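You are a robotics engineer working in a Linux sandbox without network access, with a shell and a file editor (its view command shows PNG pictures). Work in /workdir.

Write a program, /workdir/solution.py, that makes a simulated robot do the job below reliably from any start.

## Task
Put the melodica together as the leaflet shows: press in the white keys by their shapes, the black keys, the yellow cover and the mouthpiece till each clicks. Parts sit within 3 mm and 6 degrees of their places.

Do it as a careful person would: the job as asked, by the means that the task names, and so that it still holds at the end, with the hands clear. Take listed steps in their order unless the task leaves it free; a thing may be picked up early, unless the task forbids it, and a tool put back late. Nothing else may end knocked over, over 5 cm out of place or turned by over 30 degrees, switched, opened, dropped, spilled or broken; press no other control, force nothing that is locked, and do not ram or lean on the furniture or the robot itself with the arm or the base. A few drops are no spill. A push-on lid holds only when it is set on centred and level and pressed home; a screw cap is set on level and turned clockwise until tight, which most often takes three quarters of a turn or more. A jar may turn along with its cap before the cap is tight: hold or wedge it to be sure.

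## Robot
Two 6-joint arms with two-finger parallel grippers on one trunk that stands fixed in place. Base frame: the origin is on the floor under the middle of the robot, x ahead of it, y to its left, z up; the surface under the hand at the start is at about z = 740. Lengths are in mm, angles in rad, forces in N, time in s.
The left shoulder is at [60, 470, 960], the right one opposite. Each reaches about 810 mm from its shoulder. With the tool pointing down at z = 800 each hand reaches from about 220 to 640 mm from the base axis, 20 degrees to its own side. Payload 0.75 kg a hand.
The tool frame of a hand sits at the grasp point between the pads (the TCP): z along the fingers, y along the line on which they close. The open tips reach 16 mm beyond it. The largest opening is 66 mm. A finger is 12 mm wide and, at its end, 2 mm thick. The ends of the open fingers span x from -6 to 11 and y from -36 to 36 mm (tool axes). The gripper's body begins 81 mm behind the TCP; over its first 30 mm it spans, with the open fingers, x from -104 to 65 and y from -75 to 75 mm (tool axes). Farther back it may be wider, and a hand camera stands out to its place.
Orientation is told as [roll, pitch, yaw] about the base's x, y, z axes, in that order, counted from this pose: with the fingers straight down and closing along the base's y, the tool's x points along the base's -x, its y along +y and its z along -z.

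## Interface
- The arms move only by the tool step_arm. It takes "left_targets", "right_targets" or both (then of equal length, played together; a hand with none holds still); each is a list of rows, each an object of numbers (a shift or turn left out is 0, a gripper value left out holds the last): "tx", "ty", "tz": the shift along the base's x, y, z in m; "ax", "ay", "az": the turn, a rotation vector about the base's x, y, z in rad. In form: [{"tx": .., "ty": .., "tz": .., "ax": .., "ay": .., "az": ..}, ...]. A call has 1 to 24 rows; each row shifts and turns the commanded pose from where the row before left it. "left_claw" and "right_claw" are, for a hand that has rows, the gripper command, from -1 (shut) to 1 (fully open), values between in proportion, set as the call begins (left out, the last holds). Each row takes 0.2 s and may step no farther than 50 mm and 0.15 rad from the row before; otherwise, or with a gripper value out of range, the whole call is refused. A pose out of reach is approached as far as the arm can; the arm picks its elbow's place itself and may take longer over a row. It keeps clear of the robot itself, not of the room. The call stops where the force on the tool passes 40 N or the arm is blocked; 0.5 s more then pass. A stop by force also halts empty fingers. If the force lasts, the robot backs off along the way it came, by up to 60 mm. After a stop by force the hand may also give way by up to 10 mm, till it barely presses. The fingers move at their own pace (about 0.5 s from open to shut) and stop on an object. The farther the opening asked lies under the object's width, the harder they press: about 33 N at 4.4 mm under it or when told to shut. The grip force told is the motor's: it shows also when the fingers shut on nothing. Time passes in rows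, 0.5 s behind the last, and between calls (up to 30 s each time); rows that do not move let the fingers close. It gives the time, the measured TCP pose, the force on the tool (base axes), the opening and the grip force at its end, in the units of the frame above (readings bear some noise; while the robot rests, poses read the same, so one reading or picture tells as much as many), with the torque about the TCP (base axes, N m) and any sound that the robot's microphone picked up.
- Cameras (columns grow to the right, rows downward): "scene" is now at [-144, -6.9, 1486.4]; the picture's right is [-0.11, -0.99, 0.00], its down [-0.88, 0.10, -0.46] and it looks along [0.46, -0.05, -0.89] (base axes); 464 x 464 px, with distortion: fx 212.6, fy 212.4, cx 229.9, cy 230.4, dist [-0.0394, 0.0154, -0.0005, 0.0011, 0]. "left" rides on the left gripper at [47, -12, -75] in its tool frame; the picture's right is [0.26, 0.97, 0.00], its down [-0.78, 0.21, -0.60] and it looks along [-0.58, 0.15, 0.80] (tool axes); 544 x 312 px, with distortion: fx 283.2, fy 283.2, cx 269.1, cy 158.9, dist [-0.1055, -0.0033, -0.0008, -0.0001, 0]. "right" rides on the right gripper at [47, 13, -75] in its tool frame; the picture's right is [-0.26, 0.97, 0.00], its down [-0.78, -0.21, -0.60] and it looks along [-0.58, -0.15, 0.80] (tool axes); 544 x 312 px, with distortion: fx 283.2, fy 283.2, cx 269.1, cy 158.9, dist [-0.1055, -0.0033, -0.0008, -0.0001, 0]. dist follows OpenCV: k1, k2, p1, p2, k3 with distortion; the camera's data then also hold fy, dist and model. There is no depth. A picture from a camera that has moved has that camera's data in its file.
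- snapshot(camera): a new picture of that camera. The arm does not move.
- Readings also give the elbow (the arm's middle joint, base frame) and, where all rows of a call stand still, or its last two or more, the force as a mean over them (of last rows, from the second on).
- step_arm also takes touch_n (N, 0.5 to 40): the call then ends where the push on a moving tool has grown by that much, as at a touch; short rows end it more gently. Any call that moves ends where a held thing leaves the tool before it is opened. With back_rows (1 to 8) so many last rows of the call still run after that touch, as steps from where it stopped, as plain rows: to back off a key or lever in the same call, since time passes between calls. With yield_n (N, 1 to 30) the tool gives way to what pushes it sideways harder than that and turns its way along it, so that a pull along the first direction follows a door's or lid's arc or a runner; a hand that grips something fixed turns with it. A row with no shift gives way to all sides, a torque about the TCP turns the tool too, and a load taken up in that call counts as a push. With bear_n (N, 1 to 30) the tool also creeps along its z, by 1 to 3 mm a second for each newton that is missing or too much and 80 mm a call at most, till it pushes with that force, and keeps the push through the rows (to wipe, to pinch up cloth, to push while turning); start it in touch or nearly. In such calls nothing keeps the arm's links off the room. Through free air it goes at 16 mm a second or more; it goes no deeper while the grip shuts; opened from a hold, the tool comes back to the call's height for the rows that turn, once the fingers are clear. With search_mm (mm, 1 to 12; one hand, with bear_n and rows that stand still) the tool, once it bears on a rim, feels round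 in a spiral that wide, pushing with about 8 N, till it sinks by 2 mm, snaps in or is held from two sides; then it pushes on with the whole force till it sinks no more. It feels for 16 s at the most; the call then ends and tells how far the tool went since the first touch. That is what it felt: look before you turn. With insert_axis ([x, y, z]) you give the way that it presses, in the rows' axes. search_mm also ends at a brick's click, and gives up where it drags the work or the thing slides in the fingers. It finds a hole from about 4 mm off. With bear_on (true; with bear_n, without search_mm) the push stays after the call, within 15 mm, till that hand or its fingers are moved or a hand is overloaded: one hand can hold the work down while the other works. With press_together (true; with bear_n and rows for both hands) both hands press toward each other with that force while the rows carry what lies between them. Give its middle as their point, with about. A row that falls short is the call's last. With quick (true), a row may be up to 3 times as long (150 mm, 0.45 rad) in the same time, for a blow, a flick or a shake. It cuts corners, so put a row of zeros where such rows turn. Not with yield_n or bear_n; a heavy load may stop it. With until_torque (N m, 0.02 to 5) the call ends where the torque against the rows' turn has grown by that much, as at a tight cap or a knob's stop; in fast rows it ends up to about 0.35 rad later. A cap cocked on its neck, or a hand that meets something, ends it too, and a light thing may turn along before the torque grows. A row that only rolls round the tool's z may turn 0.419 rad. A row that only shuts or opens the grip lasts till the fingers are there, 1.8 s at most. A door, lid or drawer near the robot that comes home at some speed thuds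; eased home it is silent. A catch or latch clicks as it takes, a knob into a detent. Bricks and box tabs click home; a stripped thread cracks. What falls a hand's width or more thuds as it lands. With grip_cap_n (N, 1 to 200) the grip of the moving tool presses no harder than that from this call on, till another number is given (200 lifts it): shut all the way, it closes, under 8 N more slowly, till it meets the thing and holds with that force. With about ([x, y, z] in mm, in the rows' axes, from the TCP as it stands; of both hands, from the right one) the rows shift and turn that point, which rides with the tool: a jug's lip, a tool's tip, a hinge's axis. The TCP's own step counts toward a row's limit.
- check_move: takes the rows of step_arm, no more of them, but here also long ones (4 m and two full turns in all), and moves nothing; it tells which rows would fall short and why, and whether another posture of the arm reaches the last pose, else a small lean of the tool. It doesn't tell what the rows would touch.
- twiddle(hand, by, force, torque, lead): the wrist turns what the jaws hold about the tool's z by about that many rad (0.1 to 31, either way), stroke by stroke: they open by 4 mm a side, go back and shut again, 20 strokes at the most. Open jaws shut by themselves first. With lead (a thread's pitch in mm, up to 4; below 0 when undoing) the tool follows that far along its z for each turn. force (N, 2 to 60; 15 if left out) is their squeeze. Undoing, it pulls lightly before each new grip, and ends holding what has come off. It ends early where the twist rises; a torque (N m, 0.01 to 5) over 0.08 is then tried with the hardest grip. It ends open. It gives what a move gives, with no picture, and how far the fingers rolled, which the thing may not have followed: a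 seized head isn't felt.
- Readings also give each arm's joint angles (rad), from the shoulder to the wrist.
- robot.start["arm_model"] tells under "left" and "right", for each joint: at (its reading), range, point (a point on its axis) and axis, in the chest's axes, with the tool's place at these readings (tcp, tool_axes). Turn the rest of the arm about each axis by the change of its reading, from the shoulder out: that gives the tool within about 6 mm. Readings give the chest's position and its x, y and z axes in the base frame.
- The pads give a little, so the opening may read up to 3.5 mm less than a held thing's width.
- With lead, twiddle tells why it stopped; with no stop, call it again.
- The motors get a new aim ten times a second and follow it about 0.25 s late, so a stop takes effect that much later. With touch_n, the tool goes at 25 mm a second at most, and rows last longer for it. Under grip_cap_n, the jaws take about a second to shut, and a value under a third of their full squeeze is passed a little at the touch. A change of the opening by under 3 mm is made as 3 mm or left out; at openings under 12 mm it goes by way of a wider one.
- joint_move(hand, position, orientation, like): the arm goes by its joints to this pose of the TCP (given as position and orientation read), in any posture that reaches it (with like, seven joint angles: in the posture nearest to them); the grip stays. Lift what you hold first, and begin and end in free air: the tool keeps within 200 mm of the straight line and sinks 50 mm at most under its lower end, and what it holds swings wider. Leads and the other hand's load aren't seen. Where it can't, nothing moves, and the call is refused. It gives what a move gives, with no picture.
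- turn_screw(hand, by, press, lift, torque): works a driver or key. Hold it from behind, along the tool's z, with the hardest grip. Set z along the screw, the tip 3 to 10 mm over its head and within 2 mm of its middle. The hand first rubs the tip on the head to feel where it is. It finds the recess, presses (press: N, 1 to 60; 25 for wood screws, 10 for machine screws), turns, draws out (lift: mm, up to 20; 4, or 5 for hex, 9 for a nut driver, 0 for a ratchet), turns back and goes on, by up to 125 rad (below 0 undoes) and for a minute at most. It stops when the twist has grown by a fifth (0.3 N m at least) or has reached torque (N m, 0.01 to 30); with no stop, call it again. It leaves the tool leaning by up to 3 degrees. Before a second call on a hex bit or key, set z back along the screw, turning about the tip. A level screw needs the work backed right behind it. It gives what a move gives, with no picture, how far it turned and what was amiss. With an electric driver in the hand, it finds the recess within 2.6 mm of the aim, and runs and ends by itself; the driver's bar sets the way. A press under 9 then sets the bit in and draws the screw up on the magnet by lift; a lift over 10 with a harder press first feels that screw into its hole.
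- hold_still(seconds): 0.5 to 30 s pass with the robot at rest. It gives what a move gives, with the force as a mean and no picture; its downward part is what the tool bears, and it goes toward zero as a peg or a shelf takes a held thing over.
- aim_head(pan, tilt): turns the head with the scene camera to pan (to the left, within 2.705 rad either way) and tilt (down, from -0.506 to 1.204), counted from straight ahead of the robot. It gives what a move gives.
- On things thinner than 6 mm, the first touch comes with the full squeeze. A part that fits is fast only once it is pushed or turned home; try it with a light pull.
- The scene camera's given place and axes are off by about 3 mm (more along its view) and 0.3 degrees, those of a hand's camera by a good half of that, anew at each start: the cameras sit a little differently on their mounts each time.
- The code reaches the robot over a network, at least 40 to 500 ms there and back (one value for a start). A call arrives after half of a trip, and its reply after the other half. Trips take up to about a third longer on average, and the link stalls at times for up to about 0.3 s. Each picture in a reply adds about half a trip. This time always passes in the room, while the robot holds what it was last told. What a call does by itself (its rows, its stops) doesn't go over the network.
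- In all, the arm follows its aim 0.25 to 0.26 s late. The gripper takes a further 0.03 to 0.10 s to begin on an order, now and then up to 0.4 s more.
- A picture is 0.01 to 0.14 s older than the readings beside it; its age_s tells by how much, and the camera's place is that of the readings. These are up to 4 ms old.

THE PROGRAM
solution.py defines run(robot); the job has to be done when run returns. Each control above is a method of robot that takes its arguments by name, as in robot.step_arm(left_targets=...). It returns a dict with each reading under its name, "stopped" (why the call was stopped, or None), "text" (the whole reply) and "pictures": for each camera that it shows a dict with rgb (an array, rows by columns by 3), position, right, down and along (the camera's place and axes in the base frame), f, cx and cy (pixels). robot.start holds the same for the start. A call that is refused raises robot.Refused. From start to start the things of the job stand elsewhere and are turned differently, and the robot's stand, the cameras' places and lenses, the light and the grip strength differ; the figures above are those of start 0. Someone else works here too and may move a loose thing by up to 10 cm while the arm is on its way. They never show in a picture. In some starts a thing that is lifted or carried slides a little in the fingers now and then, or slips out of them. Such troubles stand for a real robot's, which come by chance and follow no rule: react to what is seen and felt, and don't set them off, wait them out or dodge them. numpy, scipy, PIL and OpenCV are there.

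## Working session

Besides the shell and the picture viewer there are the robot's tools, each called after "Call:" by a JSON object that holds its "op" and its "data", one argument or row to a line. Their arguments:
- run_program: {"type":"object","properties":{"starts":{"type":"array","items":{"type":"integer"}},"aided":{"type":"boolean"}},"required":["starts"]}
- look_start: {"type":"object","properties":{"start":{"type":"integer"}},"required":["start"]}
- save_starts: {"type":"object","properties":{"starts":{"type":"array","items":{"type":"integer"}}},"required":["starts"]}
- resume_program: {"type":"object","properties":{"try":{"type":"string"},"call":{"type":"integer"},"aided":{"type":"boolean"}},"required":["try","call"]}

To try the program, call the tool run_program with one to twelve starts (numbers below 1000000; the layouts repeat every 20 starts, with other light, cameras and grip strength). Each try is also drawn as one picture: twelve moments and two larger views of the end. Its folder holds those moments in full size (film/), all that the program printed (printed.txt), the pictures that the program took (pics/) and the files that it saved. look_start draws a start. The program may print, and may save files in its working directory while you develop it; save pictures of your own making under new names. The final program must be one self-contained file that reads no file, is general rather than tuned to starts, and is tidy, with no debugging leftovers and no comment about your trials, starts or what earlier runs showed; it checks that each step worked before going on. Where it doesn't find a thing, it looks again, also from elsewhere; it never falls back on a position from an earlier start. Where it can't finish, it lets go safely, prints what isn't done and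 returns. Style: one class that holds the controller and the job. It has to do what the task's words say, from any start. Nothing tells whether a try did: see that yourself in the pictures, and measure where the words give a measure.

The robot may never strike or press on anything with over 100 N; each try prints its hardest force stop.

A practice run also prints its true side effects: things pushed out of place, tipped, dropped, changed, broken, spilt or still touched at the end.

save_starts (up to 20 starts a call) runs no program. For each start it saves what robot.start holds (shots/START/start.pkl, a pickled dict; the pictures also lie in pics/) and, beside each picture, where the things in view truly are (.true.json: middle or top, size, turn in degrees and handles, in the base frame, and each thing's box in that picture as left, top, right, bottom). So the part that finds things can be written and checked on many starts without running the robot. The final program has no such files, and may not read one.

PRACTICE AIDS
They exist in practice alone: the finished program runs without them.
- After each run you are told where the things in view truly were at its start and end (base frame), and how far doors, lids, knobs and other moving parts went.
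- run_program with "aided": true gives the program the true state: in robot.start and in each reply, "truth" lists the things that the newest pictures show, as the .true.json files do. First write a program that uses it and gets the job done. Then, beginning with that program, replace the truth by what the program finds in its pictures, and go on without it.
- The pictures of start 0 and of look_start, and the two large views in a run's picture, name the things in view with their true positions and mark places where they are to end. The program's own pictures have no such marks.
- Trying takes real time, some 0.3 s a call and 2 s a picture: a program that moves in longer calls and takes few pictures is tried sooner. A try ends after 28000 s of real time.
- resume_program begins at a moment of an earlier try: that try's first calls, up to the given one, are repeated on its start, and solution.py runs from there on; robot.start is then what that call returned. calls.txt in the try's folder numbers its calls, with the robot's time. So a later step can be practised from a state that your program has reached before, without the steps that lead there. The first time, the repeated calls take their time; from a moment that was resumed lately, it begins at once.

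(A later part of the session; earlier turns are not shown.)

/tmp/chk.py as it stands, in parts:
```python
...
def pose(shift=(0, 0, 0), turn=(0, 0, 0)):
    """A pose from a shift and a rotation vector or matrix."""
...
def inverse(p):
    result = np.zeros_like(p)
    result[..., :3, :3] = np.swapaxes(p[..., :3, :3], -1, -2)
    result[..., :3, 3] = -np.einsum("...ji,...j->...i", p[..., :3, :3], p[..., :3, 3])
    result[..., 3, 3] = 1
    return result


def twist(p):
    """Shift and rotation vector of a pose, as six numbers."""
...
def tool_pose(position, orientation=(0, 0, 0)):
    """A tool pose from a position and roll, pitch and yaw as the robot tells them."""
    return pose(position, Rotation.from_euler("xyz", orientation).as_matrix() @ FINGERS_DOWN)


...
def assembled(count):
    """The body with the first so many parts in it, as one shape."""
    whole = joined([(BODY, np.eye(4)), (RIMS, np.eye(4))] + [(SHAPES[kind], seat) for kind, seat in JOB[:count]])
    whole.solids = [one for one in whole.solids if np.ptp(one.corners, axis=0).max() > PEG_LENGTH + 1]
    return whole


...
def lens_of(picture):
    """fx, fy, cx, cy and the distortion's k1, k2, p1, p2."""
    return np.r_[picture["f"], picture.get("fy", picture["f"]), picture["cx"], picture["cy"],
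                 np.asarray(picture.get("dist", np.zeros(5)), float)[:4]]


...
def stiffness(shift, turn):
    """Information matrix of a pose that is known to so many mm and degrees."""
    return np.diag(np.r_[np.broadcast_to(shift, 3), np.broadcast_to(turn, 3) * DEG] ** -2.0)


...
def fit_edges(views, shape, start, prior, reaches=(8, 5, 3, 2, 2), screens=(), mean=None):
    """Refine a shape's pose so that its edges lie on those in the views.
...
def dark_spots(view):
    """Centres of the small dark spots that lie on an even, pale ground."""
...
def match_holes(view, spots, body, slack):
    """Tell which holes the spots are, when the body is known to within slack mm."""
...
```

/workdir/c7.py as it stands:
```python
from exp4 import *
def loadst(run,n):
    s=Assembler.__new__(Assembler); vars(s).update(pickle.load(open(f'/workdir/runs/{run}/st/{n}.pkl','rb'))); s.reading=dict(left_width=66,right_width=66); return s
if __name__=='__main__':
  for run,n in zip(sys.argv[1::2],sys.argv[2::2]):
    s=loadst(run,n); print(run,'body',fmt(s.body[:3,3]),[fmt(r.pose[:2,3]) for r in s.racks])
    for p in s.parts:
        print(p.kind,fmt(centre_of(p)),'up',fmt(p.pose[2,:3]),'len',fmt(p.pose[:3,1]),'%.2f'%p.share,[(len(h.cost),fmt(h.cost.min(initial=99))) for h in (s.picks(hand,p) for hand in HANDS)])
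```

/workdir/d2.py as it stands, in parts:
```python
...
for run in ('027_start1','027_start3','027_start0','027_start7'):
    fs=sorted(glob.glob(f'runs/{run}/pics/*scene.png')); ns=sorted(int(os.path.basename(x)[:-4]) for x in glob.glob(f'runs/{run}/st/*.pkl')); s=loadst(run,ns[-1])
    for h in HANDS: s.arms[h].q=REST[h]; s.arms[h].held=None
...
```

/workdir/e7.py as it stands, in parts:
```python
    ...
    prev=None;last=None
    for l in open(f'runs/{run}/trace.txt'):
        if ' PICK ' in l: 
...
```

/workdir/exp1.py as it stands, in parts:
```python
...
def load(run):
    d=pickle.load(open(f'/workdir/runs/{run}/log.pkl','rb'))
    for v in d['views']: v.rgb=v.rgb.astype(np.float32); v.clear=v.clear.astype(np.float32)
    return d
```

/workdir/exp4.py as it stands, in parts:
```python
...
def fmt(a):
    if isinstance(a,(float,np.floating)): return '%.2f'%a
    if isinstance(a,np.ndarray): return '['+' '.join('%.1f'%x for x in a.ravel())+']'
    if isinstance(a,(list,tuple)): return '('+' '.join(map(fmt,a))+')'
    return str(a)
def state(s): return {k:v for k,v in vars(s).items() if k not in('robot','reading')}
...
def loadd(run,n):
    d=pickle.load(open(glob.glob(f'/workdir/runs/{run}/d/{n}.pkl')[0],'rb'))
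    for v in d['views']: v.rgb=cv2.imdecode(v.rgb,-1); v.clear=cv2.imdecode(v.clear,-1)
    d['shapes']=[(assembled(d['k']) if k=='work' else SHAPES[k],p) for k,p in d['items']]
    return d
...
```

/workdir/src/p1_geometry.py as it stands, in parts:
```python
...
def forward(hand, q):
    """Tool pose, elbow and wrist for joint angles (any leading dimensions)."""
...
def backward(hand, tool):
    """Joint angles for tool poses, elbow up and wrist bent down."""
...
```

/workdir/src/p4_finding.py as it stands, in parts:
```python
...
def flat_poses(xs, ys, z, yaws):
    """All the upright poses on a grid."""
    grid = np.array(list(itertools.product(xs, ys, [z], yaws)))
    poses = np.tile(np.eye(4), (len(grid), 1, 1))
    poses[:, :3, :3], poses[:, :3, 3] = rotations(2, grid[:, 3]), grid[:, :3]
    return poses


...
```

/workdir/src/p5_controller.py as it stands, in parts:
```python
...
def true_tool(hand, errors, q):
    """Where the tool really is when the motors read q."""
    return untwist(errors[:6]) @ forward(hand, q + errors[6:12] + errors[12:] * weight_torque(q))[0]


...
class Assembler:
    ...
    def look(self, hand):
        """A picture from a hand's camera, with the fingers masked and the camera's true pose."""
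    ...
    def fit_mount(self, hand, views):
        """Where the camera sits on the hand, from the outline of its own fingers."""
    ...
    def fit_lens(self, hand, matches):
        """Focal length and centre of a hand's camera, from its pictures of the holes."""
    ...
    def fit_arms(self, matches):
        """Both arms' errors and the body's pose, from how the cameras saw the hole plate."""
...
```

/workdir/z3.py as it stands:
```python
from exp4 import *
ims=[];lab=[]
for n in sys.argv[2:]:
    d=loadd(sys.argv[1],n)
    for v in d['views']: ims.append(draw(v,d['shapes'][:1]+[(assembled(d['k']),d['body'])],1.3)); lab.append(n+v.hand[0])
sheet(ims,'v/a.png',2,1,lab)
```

```bash
cd /workdir && grep -hE " arms | holes " runs/035_start50/trace.txt | cut -c1-200; cat > z4.py <<'E'
from exp4 import *
d=loadd('035_start50',581); W=assembled(d['k']+1)
for v in d['views']:
  F=[fit_edges([v],W,p,stiffness(10,3),(14,9,5,3,2)) for p in d['body']@flat_poses(np.arange(-25,26,7),np.arange(-21,22,7),0,[0])]
  F.sort(key=lambda f:-f.share)
  for f in F[:1]: print(v.hand,v.q,f.share,twist(inverse(d['body'])@f.pose)*U)
E
python z4.py; for n in 580 581 807 808; do python -c "
import json,glob
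for f in glob.glob('runs/035_start50/pics/${n}_*.json'):
    d=json.load(open(f)); print(f,{k:v for k,v in d.items() if k in ('age_s','position','time_s')}, list(d))"; done; sed -n '575,584p;803,811p' runs/035_start50/calls.txt | cut -c1-100; python z3.py 035_start50 581
```

```text
#59 t112 holes (0 10) ((33 26 32 29 31 32 25 30 33 21) (32 32 24 32 33 34 31 33 34 32 21))
#59 t112 arms [18.2 27.9 20.5 1.5 7.0 31.4 31.3 23.5 19.0 15.3 0.7 1.1 1.0 1.8 1.6 2.0 1.2 0.9 1.1 1.3 0.9] 3.28
#115 t215 holes (0 9) ((33 26 32 31 33 34 33 33 16) (34 28 34 33 31 33 33 34 28 33 22))
#115 t215 arms [10.8 2.9 84.0 5.5 2.1 1.0 1.8 2.3 1.7 1.0 1.4 1.2 1.2 0.9 1.3 0.9 1.0 1.7 1.1 0.9] 1.94
#174 t322 holes (0 8) ((32 32 23 31 33 34 30 14) (30 32 30 31 32 33 31 33 33 27 19))
#174 t322 arms [2.5 4.8 6.1 3.6 1.9 3.6 3.2 4.1 0.8 1.5 1.7 0.6 0.9 0.8 0.9 1.0 0.7 0.6 0.7] 2.29
right [0.77 0.77 1.13 0.01 1.24 1.09] 0.8836184226454203 [-7.14  3.37 -0.66 -0.17 -0.01  0.22]
left [-0.6   1.01  0.66 -0.67  1.43  0.72] 0.8945635811839323 [ 0.21  0.06  0.02  0.21 -0.24  0.01]
runs/035_start50/pics/580_left.json {'position': [449.3, 189.7, 921.7], 'age_s': 0.033} ['position', 'right', 'down', 'along', 'f', 'cx', 'cy', 'fy', 'dist', 'model', 'age_s']
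runs/035_start50/pics/807_left.json {'position': [462.0, 454.3, 898.4], 'age_s': 0.047} ['position', 'right', 'down', 'along', 'f', 'cx', 'cy', 'fy', 'dist', 'model', 'age_s']
575 859.9 s step_arm
576 862.3 s step_arm
577 864.0 s step_arm
578 865.4 s step_arm
579 870.5 s step_arm
580 870.6 s snapshot
581 870.7 s snapshot
582 872.6 s step_arm
583 874.9 s step_arm
584 875.0 s snapshot
803 1156.0 s step_arm
804 1157.6 s step_arm
805 1158.8 s step_arm
806 1162.3 s step_arm
807 1162.5 s snapshot
808 1162.6 s snapshot
809 1165.1 s step_arm
810 1166.5 s step_arm
811 1167.8 s step_arm
```

View /workdir/v/a.png

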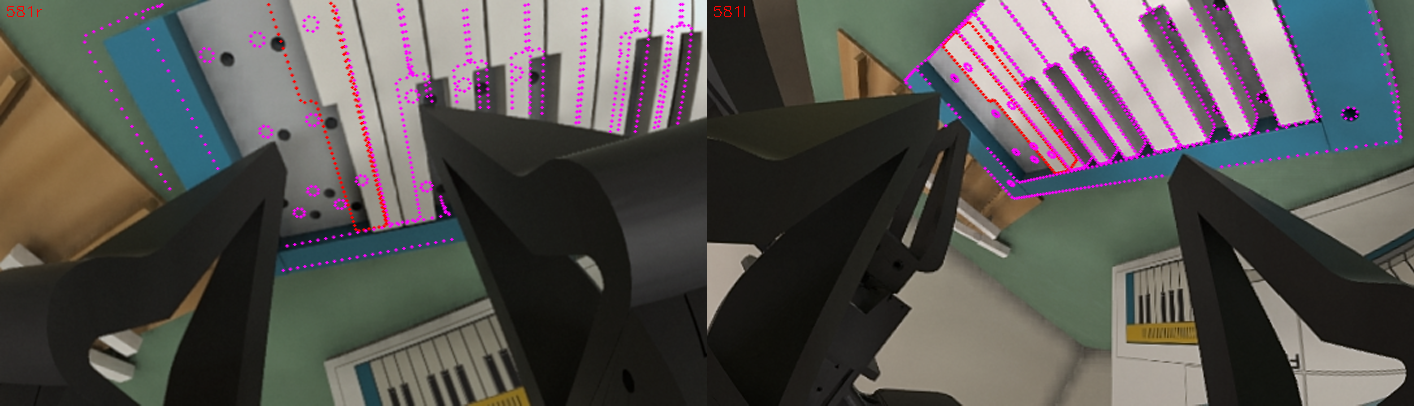

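```bash
cd /workdir && sed -n '/^def fit_points/,$p' src/p3_vision.py; ls runs/035_start50/pics | grep json | sort -n | head -78 | sed 's/.json//' | tr '\n' ' '; grep -hE " arms " runs/0[23]*/trace.txt | cut -d' ' -f4- | tr -d '[]' | awk '{m=0;s=0;for(i=1;i<NF;i++){s+=$i;if($i>m)m=$i}; printf "%d/%.1f/%.0f/%.1f ",NF-1,s/(NF-1),m,$NF}'
```

```text
def fit_points(lens, relative, points, pixels):
    """Refine a thing's pose in the camera's frame from its points' pixels."""
    information = np.eye(6)
    for _ in range(4):
        seen, slopes = pixel_slopes(lens, relative, points)
        slopes = slopes.transpose(0, 2, 1)
        rows = np.concatenate([slopes, np.cross(points[:, None], slopes)], -1).reshape(-1, 6)
        information = rows.T @ rows + stiffness(60, 15)
        relative = relative @ untwist(np.linalg.solve(information, rows.T @ (pixels - seen).ravel()))
    return relative, information


def match_holes(view, spots, body, slack):
    """Tell which holes the spots are, when the body is known to within slack mm."""
    if len(spots) < 9:
        return None
    local = carry(inverse(body), on_level(view, spots, body[2, 3] + PLATE_Z))
    near = (np.abs(local[:, 0]) < 115 + slack) & (np.abs(local[:, 1]) < 55 + slack)
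    spots, local = spots[near], local[near, :2]
    if len(spots) < 9:
        return None
    tree = cKDTree(HOLES[:, :2])
    guesses = []
    for anchor in np.argsort(norm(local - np.median(local, 0), axis=1))[:2]:
        for hole in tree.query_ball_point(local[anchor], slack):
            tries = []
            for turn, scale in itertools.product(np.linspace(-0.15, 0.15, 9), (0.92, 1, 1.08)):
                moved = scale * (local - local[anchor]) @ rotations(2, turn)[:2, :2] + HOLES[hole, :2]
                gap, index = tree.query(moved)
                tries.append((np.exp(-gap ** 2 / 14).sum(), gap < 4, index))
            guesses.append(max(tries, key=lambda one: one[0]))
    best = None
    for _, good, index in sorted(guesses, key=lambda one: -one[0])[:8]:
        relative = inverse(view.pose) @ body
        for limit in (4.0, 2.5, 1.5, 0.8):
            if good.sum() < 6:
                break
            relative, _ = fit_points(view.lens, relative, HOLES[index[good]], spots[good])
            gap, index = cKDTree(project(view.lens, carry(relative, HOLES))).query(spots)
            good = gap < limit
        else:
            if good.sum() >= max(9, 0.75 * len(spots)) and (best is None or good.sum() > len(best.pixels)):
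                best = Record(q=view.q, relative=relative, points=HOLES[index[good]], pixels=spots[good])
    return best
000_left 000_right 000_scene 001_scene 004_scene 007_left 010_left 014_left 016_left 019_left 021_left 024_left 026_left 031_right 034_right 036_right 039_right 041_right 044_right 046_right 049_right 055_left 059_left 061_left 067_right 071_right 073_right 075_scene 076_scene 079_left 082_left 084_left 087_left 089_left 091_left 094_left 098_left 103_right 105_right 108_right 110_right 112_right 115_right 117_right 119_right 124_left 128_left 130_left 134_right 137_right 139_right 141_scene 142_scene 145_left 147_left 151_left 153_left 155_left 157_left 161_left 163_left 167_right 170_right 172_right 175_right 177_right 180_right 182_right 184_right 189_left 192_left 194_left 199_right 202_right 204_right 209_left 211_left 213_left 22/2.6/10/3.2 22/2.5/6/2.2 22/1.6/3/2.6 22/1.8/3/2.2 22/1.8/6/2.0 22/26.8/142/3.4 22/1.3/2/2.9 22/1.7/2/1.9 22/2.5/7/3.2 22/1.4/3/2.9 22/1.5/3/2.1 22/1.8/5/2.7 21/10.0/31/3.3 20/6.2/84/1.9 19/2.1/6/2.3 22/1.6/2/3.4 22/1.6/4/2.3 
```

```bash
cd /workdir && cat > k1.py <<'E'
from c7 import *
from PIL import Image
def pic(f):
    d=json.load(open(f)); d['rgb']=np.array(Image.open(f[:-4]+'png').convert('RGB')); return d
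def replay(run,attempt,verbose=True):
    mark=min(int(f.split('/')[-1][:-4]) for f in glob.glob(f'runs/{run}/st/*'))
    s=loadst(run,mark); s.note=lambda *a,**k: print(*map(fmt,a)); V={}
    for h in HANDS:
        F=sorted(glob.glob(f'runs/{run}/pics/*_{h}.json'),key=lambda f:int(f.split('/')[-1].split('_')[0]))
        a=s.arms[h]; a.errors=a.errors*0; a.mount=a.told_mount; a.lens=lens_of(pic(F[0])); a.gain=np.ones(3); V[h]=[]
        s.arms[OTHER[h]].q=REST[OTHER[h]]
        for i,f in enumerate(F[1+11*attempt:12+11*attempt]):
            s.reading={h+'_width':25.0 if i==10 else 65.9,OTHER[h]+'_width':66}
            s.robot=Record(snapshot=lambda camera:dict(pictures={camera:pic(f)})); V[h].append(s.look(h))
    return s,V
if __name__=='__main__':
  for at in (0,1,2):
    s,V=replay('035_start50',at)
    for v in V['left']:
        m=match_holes(v,dark_spots(v),s.body,60); print(at,fmt(v.q*10),len(dark_spots(v)),m and (len(m.pixels),fmt(twist(inverse(s.body)@v.pose@m.relative)*U)))
E
python k1.py
```

```text
0 [-9.4 3.5 16.6 -0.2 3.8 -21.6] 38 (33, '[-24.5 -9.8 -15.3 -3.9 2.2 0.9]')
0 [-6.2 5.2 18.4 -17.5 6.2 -0.8] 32 (26, '[13.5 9.0 23.0 0.8 -4.4 -1.3]')
0 [-9.1 3.0 16.9 3.9 3.4 27.9] 39 (32, '[-34.4 -2.6 -14.9 -3.1 2.4 2.7]')
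0 [-13.6 8.1 11.4 10.8 14.1 7.5] 32 (29, '[-44.8 -4.0 -3.1 -2.4 3.2 4.9]')
0 [-10.9 10.0 7.4 5.2 10.7 -26.5] 38 (31, '[-25.2 -5.8 -5.3 -4.2 2.6 2.2]')
0 [-4.9 10.4 6.3 -9.1 13.5 -15.3] 40 (32, '[8.8 -19.6 16.1 -1.7 -2.9 -4.3]')
0 [-7.8 10.9 5.2 -0.9 12.2 23.8] 32 (25, '[-2.3 -18.0 0.9 -4.6 0.3 -1.8]')
0 [-11.9 4.3 21.9 24.4 8.8 9.5] 33 None
0 [-9.3 4.5 13.5 3.6 7.3 24.7] 35 (30, '[-28.5 -11.0 -11.6 -3.8 2.1 1.8]')
0 [-5.7 8.9 6.3 -5.0 12.4 -28.0] 38 (33, '[3.3 -25.8 7.2 -3.3 -1.2 -3.5]')
0 [-5.7 9.0 6.2 -5.0 12.4 -28.0] 24 (21, '[2.7 -25.1 7.4 -3.3 -1.1 -3.4]')
1 [-9.7 3.0 17.3 1.2 3.1 -23.1] 45 (34, '[-30.9 -6.7 -15.8 -3.6 2.8 1.7]')
1 [-7.3 8.0 8.9 -4.5 11.9 -10.3] 31 (26, '[-3.4 -14.7 1.2 -4.0 -0.8 -2.3]')
1 [-6.2 9.3 5.1 -2.5 13.7 25.4] 35 (32, '[4.1 -32.8 5.0 -4.0 -0.5 -3.2]')
1 [-7.8 4.4 14.9 1.0 6.0 21.3] 32 (31, '[-20.8 -11.3 -12.1 -4.2 1.4 1.1]')
1 [-12.2 3.3 18.5 14.0 4.5 26.0] 46 (33, '[-45.6 20.6 6.3 0.7 2.2 5.0]')
1 [-10.2 2.8 22.4 26.1 6.5 4.1] 35 None
1 [-13.8 8.3 10.5 11.5 12.1 22.5] 50 (34, '[-44.5 -3.7 -1.1 -2.1 2.9 4.8]')
1 [-4.2 4.4 21.5 -21.7 9.7 -3.6] 32 None
1 [-7.8 4.0 14.9 -2.2 5.2 -28.2] 36 (33, '[-13.6 -15.7 -10.4 -4.2 0.7 -0.3]')
1 [-13.3 9.7 6.2 9.6 14.2 23.3] 39 (33, '[-37.8 -13.8 -6.9 -3.8 2.6 3.7]')
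1 [-13.3 9.8 6.2 9.7 14.2 23.3] 26 (16, '[-37.8 -13.5 -7.4 -3.7 2.6 3.7]')
2 [-4.3 5.7 16.5 -13.5 10.0 -1.7] 38 (32, '[13.3 1.3 25.5 0.1 -4.4 -1.9]')
2 [-6.9 3.9 22.7 -27.2 8.6 1.1] 35 None
2 [-7.3 3.6 16.1 -1.3 4.4 27.1] 40 (32, '[-15.9 -13.2 -12.2 -4.1 1.1 0.3]')
2 [-10.5 6.5 14.9 10.5 6.5 9.6] 26 (23, '[-37.5 11.3 -2.2 -1.2 3.0 4.5]')
2 [-11.6 3.0 22.0 24.3 6.9 11.0] 42 None
2 [-11.4 9.6 5.8 6.2 12.8 27.6] 43 (31, '[-28.3 -12.6 -6.4 -4.4 2.4 2.2]')
2 [-7.5 7.4 8.4 -2.9 10.8 -24.7] 35 (33, '[-8.6 -17.9 -1.5 -4.3 -0.0 -1.9]')
2 [-2.4 10.7 8.3 -13.3 15.4 -10.9] 38 None
2 [-7.1 2.2 21.1 -26.0 3.2 -5.9] 38 (34, '[9.2 29.4 32.5 3.5 -3.7 0.4]')
2 [-12.6 7.0 14.1 13.0 8.9 20.0] 33 (30, '[-42.0 9.1 3.9 -0.5 2.7 5.1]')
2 [-12.6 7.0 14.1 13.1 8.9 19.9] 19 (14, '[-42.1 8.7 4.2 -0.5 2.8 5.2]')
```

```bash
cd /workdir && cat > k2.py <<'E'
from k1 import *
ims=[]
for at in (0,1,2):
    s,V=replay('035_start50',at)
    M={h:[m for m in (match_holes(v,dark_spots(v),s.body,60) for v in V[h]) if m] for h in HANDS}
    for h in HANDS:
        l=s.arms[h].lens; s.fit_lens(h,M[h]); s.fit_mount(h,V[h]+2*V[h][-1:]); print(h,fmt((s.arms[h].lens-l)[:4]),twist(inverse(s.arms[h].told_mount)@s.arms[h].mount)*U)
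    try: s.fit_arms(M); print(fmt(s.arms['left'].errors/ERROR_SPREAD),twist(inverse(s.arms['left'].told_mount)@s.arms['left'].mount)*U)
    except Setback as e: print(e)
    pickle.dump((state(s)|dict(note=None),M),open(f'v/cal{at}.pkl','wb'))
E
python k2.py
```

```text
left [0.0 0.0 -0.5 -0.7] [-0.51 -0.25  1.05  0.18 -0.13 -0.01]
right [0.3 0.3 -0.7 -1.0] [-1.25  1.45 -0.59  0.49 -0.27 -0.01]
arms [17.9 27.4 20.1 1.5 7.1 32.0 32.0 23.2 19.8 16.0 0.7 1.1 1.0 1.7 1.6 1.9 1.2 0.9 1.1 1.2 0.9] 3.27
the pictures of the body do not agree
left [0.7 0.7 -0.0 -0.2] [-0.51 -0.16  0.81  0.15 -0.04  0.02]
right [1.0 1.0 -0.7 -0.8] [-1.2   1.78 -1.74  0.48 -0.28 -0.01]
arms [11.0 2.8 84.3 5.4 2.0 1.0 1.9 2.3 1.6 1.1 1.5 1.3 1.0 1.1 1.3 1.3 0.9 1.7 1.3 0.9] 2.28
the pictures of the body do not agree
left [0.8 0.8 -1.1 -0.5] [-0.59 -0.17  0.81  0.18 -0.18 -0.  ]
right [0.4 0.4 -1.0 -0.8] [-1.35  1.73 -1.53  0.47 -0.27 -0.01]
arms [2.6 4.7 6.0 3.7 1.9 3.6 3.2 4.2 0.9 1.7 1.9 0.7 1.0 0.6 1.3 1.2 0.6 0.7 0.7] 2.55
[-0.6 -0.2 0.3 -0.6 -1.0 -0.1 -1.6 0.6 0.5 1.1 -1.8 -0.9 0.0 0.1 -0.6 1.2 -0.5 0.0] [-0.59 -0.58  1.02 -0.17 -0.18 -0.01]
```

```bash
cd /workdir && sed -n '/^def weight_torque/,/^$/p' src/p1_geometry.py; cat > k3.py <<'E'
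from k1 import *
from scipy.optimize import least_squares
D=[pickle.load(open(f'v/cal{at}.pkl','rb')) for at in range(3)]
st=D[2][0]; body=st['body']; h='left'; M=sum([d[1][h] for d in D],[]); mount=st['arms'][h].mount
Q=np.array([m.q for m in M]); T=np.array([body@inverse(m.relative)@inverse(mount) for m in M])
dq=(backward(h,T)-Q)*57.3
for i in np.argsort(Q[:,2]): print(i,fmt(Q[i]*10),fmt(dq[i]),fmt(twist(inverse(forward(h,Q[i])[0])@T[i])*U), fmt(twist(inverse(true_tool(h,st['arms'][h].errors,Q[i]))@T[i])*U))
E
python k3.py
```

```text
def weight_torque(q):
    """About what the arm's own weight asks of each joint, in N m."""
    fore = q[..., 1] + q[..., 2]
    s, c = np.sin(fore), np.cos(fore)
    s4, c4, s5, c5 = np.sin(q[..., 3]), np.cos(q[..., 3]), np.sin(q[..., 4]), np.cos(q[..., 4])
    torque = np.zeros_like(q)
    torque[..., 2] = 3.4 * s + 0.74 * (s * c5 + c * c4 * s5)
    torque[..., 1] = 6.1 * np.sin(q[..., 1] + ELBOW_SKEW) + torque[..., 2]
    torque[..., 3] = -0.74 * s * s4 * s5
    torque[..., 4] = 0.74 * (c * s5 + s * c4 * c5)
    return torque

12 [-6.2 9.3 5.1 -2.5 13.7 25.4] [-0.1 -2.7 5.5 2.6 -7.2 -1.7] [13.0 -1.0 -0.4 -0.4 5.1 -1.5] [13.9 -9.8 -1.2 0.3 0.4 -0.9]
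6 [-7.8 10.9 5.2 -0.9 12.2 23.8] [-0.7 -3.1 6.7 3.0 -8.1 -2.4] [7.3 4.4 0.5 -1.3 5.0 -0.7] [10.1 -7.2 1.1 0.3 0.3 -0.6]
22 [-11.4 9.6 5.8 6.2 12.8 27.6] [-2.0 -3.0 6.4 3.8 -6.7 -5.1] [9.5 15.4 -12.4 -0.1 5.8 -0.3] [-0.6 -0.0 0.2 -0.2 0.0 0.0]
18 [-13.3 9.8 6.2 9.7 14.2 23.3] [-2.1 -1.6 3.5 3.1 -4.8 -4.4] [8.2 16.9 -17.7 -2.4 5.6 -1.0] [0.9 0.3 0.4 -0.1 -0.1 -0.1]
9 [-5.7 9.0 6.2 -5.0 12.4 -28.0] [-0.8 -3.4 6.8 2.4 -7.8 -0.9] [4.1 -4.3 1.9 3.8 3.3 -0.7] [0.5 -9.2 -1.9 0.6 0.2 -0.4]
17 [-13.3 9.7 6.2 9.6 14.2 23.3] [-2.1 -1.5 3.6 3.2 -4.8 -4.5] [7.5 17.4 -17.3 -2.4 5.6 -1.0] [0.3 0.7 0.7 -0.1 -0.1 -0.1]
8 [-5.7 8.9 6.3 -5.0 12.4 -28.0] [-0.8 -3.0 6.1 2.6 -7.4 -1.1] [4.6 -5.0 1.8 3.9 3.2 -0.8] [1.1 -9.9 -1.9 0.6 0.1 -0.4]
5 [-4.9 10.4 6.3 -9.1 13.5 -15.3] [-0.5 -2.9 6.1 2.2 -6.6 0.1] [-9.6 -5.7 3.5 4.1 -3.0 -1.4] [-7.6 -6.2 -6.4 0.6 -0.3 -0.5]
4 [-10.9 10.0 7.4 5.2 10.7 -26.5] [-1.9 -2.4 5.3 3.8 -6.8 -4.7] [19.1 4.5 -9.3 4.0 4.0 0.2] [-0.5 0.7 0.8 -0.2 0.4 -0.0]
23 [-7.5 7.4 8.4 -2.9 10.8 -24.7] [-1.9 -2.8 5.5 2.9 -7.3 -2.2] [8.6 5.7 0.7 4.2 2.2 0.3] [-0.1 0.6 -0.3 0.2 0.0 0.2]
11 [-7.3 8.0 8.9 -4.5 11.9 -10.3] [-1.7 -2.5 5.1 2.4 -6.8 -1.7] [4.4 -3.8 5.3 2.2 -3.8 -0.2] [0.4 1.2 -0.1 -0.1 0.2 -0.0]
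15 [-13.8 8.3 10.5 11.5 12.1 22.5] [-2.2 -0.7 2.0 3.1 -4.1 -4.0] [11.7 19.8 -18.8 -2.8 5.6 -0.7] [0.6 0.3 0.1 -0.1 0.0 -0.2]
3 [-13.6 8.1 11.4 10.8 14.1 7.5] [-2.1 -0.6 1.8 2.7 -4.1 -3.7] [-15.2 10.2 -16.7 -5.8 -2.0 -1.1] [0.2 0.3 1.0 0.2 -0.1 -0.1]
7 [-9.3 4.5 13.5 3.6 7.3 24.7] [-2.0 -1.1 2.2 3.9 -5.1 -4.1] [3.1 20.3 -6.7 -2.4 4.4 0.8] [0.5 0.6 1.3 -0.0 -0.2 -0.0]
25 [-12.6 7.0 14.1 13.0 8.9 20.0] [-2.2 -0.6 1.9 3.7 -3.8 -4.3] [8.7 25.6 -16.5 -4.0 4.4 0.2] [0.0 -0.1 0.3 0.1 0.1 -0.1]
26 [-12.6 7.0 14.1 13.1 8.9 19.9] [-2.2 -0.7 2.0 3.8 -3.9 -4.4] [8.7 25.5 -16.2 -4.1 4.4 0.1] [0.0 -0.4 0.6 0.0 0.1 -0.1]
16 [-7.8 4.0 14.9 -2.2 5.2 -28.2] [-2.1 -1.4 2.5 3.6 -5.8 -3.6] [9.1 11.8 -3.5 1.7 4.0 1.1] [1.2 1.4 0.1 -0.1 0.1 0.1]
21 [-10.5 6.5 14.9 10.5 6.5 9.6] [-2.2 -0.8 2.2 4.3 -4.1 -4.7] [-22.4 15.1 -12.2 -5.0 -1.9 0.9] [-0.2 -0.4 0.3 0.2 0.0 0.0]
13 [-7.8 4.4 14.9 1.0 6.0 21.3] [-2.0 -1.4 2.4 3.8 -5.5 -3.9] [-6.6 16.1 -5.4 -3.7 2.9 1.0] [0.2 1.3 -0.2 -0.0 -0.1 -0.0]
20 [-7.3 3.6 16.1 -1.3 4.4 27.1] [-1.9 -1.3 2.4 3.8 -5.6 -3.8] [0.1 14.8 -4.5 -1.7 4.0 1.0] [0.5 0.7 0.2 -0.0 -0.1 -0.1]
19 [-4.3 5.7 16.5 -13.5 10.0 -1.7] [-1.5 -1.5 3.0 1.6 -5.1 -0.6] [-1.5 14.5 5.7 -2.1 -4.0 -0.2] [0.4 -0.0 -0.6 0.0 -0.1 0.1]
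0 [-9.4 3.5 16.6 -0.2 3.8 -21.6] [-2.1 -1.0 2.1 3.9 -5.8 -4.0] [18.9 2.4 -3.5 3.6 2.9 1.2] [1.1 0.4 1.3 -0.2 0.4 -0.0]
2 [-9.1 3.0 16.9 3.9 3.4 27.9] [-2.2 -0.9 1.6 5.5 -4.7 -5.6] [10.7 22.7 -6.5 -2.0 4.4 1.2] [1.4 1.4 1.2 -0.2 -0.2 0.0]
10 [-9.7 3.0 17.3 1.2 3.1 -23.1] [-2.1 -1.0 2.2 4.0 -5.7 -4.2] [21.2 4.3 -5.1 3.0 3.9 1.1] [1.0 0.8 0.6 -0.3 0.6 -0.1]
1 [-6.2 5.2 18.4 -17.5 6.2 -0.8] [-1.7 -0.9 2.3 0.5 -4.6 0.1] [-3.2 18.0 1.5 -2.0 -3.9 0.6] [-0.7 0.2 0.6 -0.1 0.0 0.0]
14 [-12.2 3.3 18.5 14.0 4.5 26.0] [-2.4 -0.6 1.5 4.6 -3.7 -5.1] [25.1 20.4 -10.8 -1.9 5.4 0.9] [0.4 -0.2 0.6 -0.0 0.2 -0.1]
24 [-7.1 2.2 21.1 -26.0 3.2 -5.9] [-2.1 -1.1 2.0 -0.9 -4.3 1.0] [-22.0 9.3 -5.9 0.9 -4.6 1.0] [0.4 0.3 0.3 -0.0 -0.2 0.0]
```

```bash
cd /workdir && cat > k4.py <<'E'
from exp4 import *
import re
def calls(run):
    for t in open(f'runs/{run}/texts.txt').read().split('\n#'):
        n=int(t.lstrip('#').split()[0]); d={k:eval(v) for k,v in re.findall(r'^([a-z_ ]+): (\[[-0-9., ]*\])$',t,re.M)}
        yield n,t.split('\n')[0],d
if __name__=='__main__':
  prev=None
  for n,l,d in calls('035_start50'):
    if "'camera': 'left'" in l and (n<60 or n in(581,808)):
        m,d=prev; q=backward('left',tool_pose(d['left_position'],d['left_orientation'])); j=np.delete(d['left_joint angles'],2)*[-1,1,1,-1,1,-1]
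        print(m,fmt(q*10),fmt((j-q)*57.3),d['left_position'],d['left_ft_force'],d['left_wrist_torque'])
    elif d: prev=n,d
E
python k4.py
```

```text
6 [-9.4 3.5 16.6 -0.3 3.8 -21.5] [-0.0 0.1 -0.0 0.0 0.0 0.1] [394.8, 11.0, 949.7] [-4.7, 8.2, 1.8] [0.13, 0.21, 0.05]
8 [-6.2 5.2 18.3 -17.5 6.2 -0.8] [0.0 0.0 -0.1 0.1 0.1 -0.1] [436.4, 62.3, 880.8] [1.3, -0.5, 3.9] [0.25, -0.12, 0.06]
11 [-9.0 3.0 16.9 3.8 3.4 28.0] [0.1 -0.0 -0.1 -0.1 0.0 0.0] [428.8, 40.7, 973.9] [2.6, -1.8, -4.0] [0.0, 0.06, 0.0]
13 [-13.6 8.1 11.4 10.8 14.1 7.5] [-0.0 0.0 0.0 0.0 -0.0 -0.1] [340.0, -14.2, 914.7] [-2.1, 13.3, 1.5] [-0.18, 0.22, -0.14]
15 [-10.9 10.0 7.4 5.2 10.7 -26.5] [0.0 -0.0 -0.1 -0.0 0.0 0.1] [438.9, -64.8, 856.7] [-10.0, 16.9, 0.6] [-0.01, -0.13, -0.06]
17 [-4.9 10.5 6.2 -9.1 13.6 -15.3] [0.1 0.1 -0.2 -0.0 0.2 -0.0] [532.8, 42.2, 906.5] [-5.7, 2.9, 1.8] [0.13, -0.12, 0.08]
19 [-7.8 10.9 5.3 -1.0 12.2 23.8] [-0.0 0.0 0.0 0.0 -0.1 -0.0] [511.7, -3.2, 845.7] [7.2, -6.3, 1.0] [0.13, 0.25, -0.02]
21 [-11.9 4.3 21.9 24.4 8.8 9.5] [-0.0 0.1 0.0 0.1 0.1 -0.1] [337.0, 49.2, 894.5] [2.8, -6.9, -7.4] [0.0, 0.08, 0.08]
43 [-9.3 4.5 13.6 3.6 7.3 24.7] [0.0 -0.0 0.0 0.2 -0.1 -0.1] [453.0, 25.9, 978.7] [-6.6, 8.9, -0.2] [0.23, 0.04, 0.02]
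46 [-5.7 8.9 6.2 -5.1 12.4 -28.0] [0.0 -0.0 0.2 0.1 -0.2 0.1] [551.6, 44.0, 957.6] [-18.4, 10.7, -3.2] [-0.03, -0.27, 0.13]
48 [-5.7 9.0 6.2 -5.1 12.4 -28.0] [-0.0 -0.0 -0.0 0.0 -0.0 0.0] [553.6, 44.7, 955.7] [7.4, -4.8, 3.4] [0.2, 0.16, -0.13]
579 [-6.0 10.1 6.6 -6.7 14.3 7.2] [0.0 0.1 -0.1 0.0 0.1 0.1] [484.1, 33.1, 879.3] [-12.3, 8.8, 0.8] [-0.11, 0.03, 0.07]
806 [-5.2 10.9 5.9 -6.6 15.4 9.3] [-0.0 -0.2 0.3 0.1 -0.2 0.0] [501.1, 75.3, 852.7] [-18.8, 9.8, 1.1] [0.05, -0.27, 0.16]
```

```bash
cd /workdir && cat > k5.py <<'E'
from k4 import *
for run in sys.argv[1:]:
    Q={};prev=None
    for n,l,d in calls(run):
        if d: prev={h:backward(h,tool_pose(d[h+'_position'],d[h+'_orientation'])) for h in HANDS}
        Q[n]=prev
    R=[]
    for l in open(f'runs/{run}/trace.txt'):
        if ' bodies ' in l:
            w=list(map(float,re.sub(r'[][()#]','',l).replace('bodies','').replace('t','').split())); q=Q[int(w[0])]
            R.append((min(q['left'][2],q['right'][2]),norm(w[6:9]),q,w))
    R.sort(key=lambda r:r[0]); print(run,'all: med %.1f max %.1f'%(np.median([r[1] for r in R]),max(r[1] for r in R)))
    last=-9
    for m,e,q,w in R:
        if m<.8 and m-last>.012: last=m; h=min(HANDS,key=lambda h:q[h][2]); print('   ',int(w[0]),h[0],fmt(q[h]*10),w[2],w[4],w[6:9])
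E
python k5.py 035_start50 035_start76 035_start46 | head -44
```

```text
035_start50 all: med 1.5 max 3.7
    1167 r [5.7 10.7 5.5 7.6 10.8 27.0] 0.67 0.83 [-0.1, 0.2, -0.6]
    808 l [-5.2 10.9 5.9 -6.6 15.4 9.3] 0.79 0.16 [-1.4, -0.2, -0.5]
    581 l [-6.0 10.1 6.6 -6.7 14.3 7.2] 0.03 0.85 [-0.1, 0.3, 0.6]
    382 r [5.0 10.1 7.3 7.9 12.9 22.7] 0.84 0.92 [0.1, -0.5, -0.4]
    1085 l [-7.3 9.4 7.6 -4.9 10.9 23.1] 0.89 0.84 [1.5, 2.0, 0.7]
    978 l [-6.2 9.8 7.8 -7.3 11.0 27.3] 0.83 0.81 [1.7, 1.5, 1.1]
035_start76 all: med 0.4 max 1.1
    290 l [-5.1 10.5 7.2 -8.6 11.6 -26.6] 0.84 0.85 [-0.3, 0.1, -0.0]
035_start46 all: med 0.6 max 1.2
    1172 l [-7.1 10.8 7.8 -12.1 8.7 -17.0] 0.64 0.87 [-0.2, -0.0, 0.0]
```

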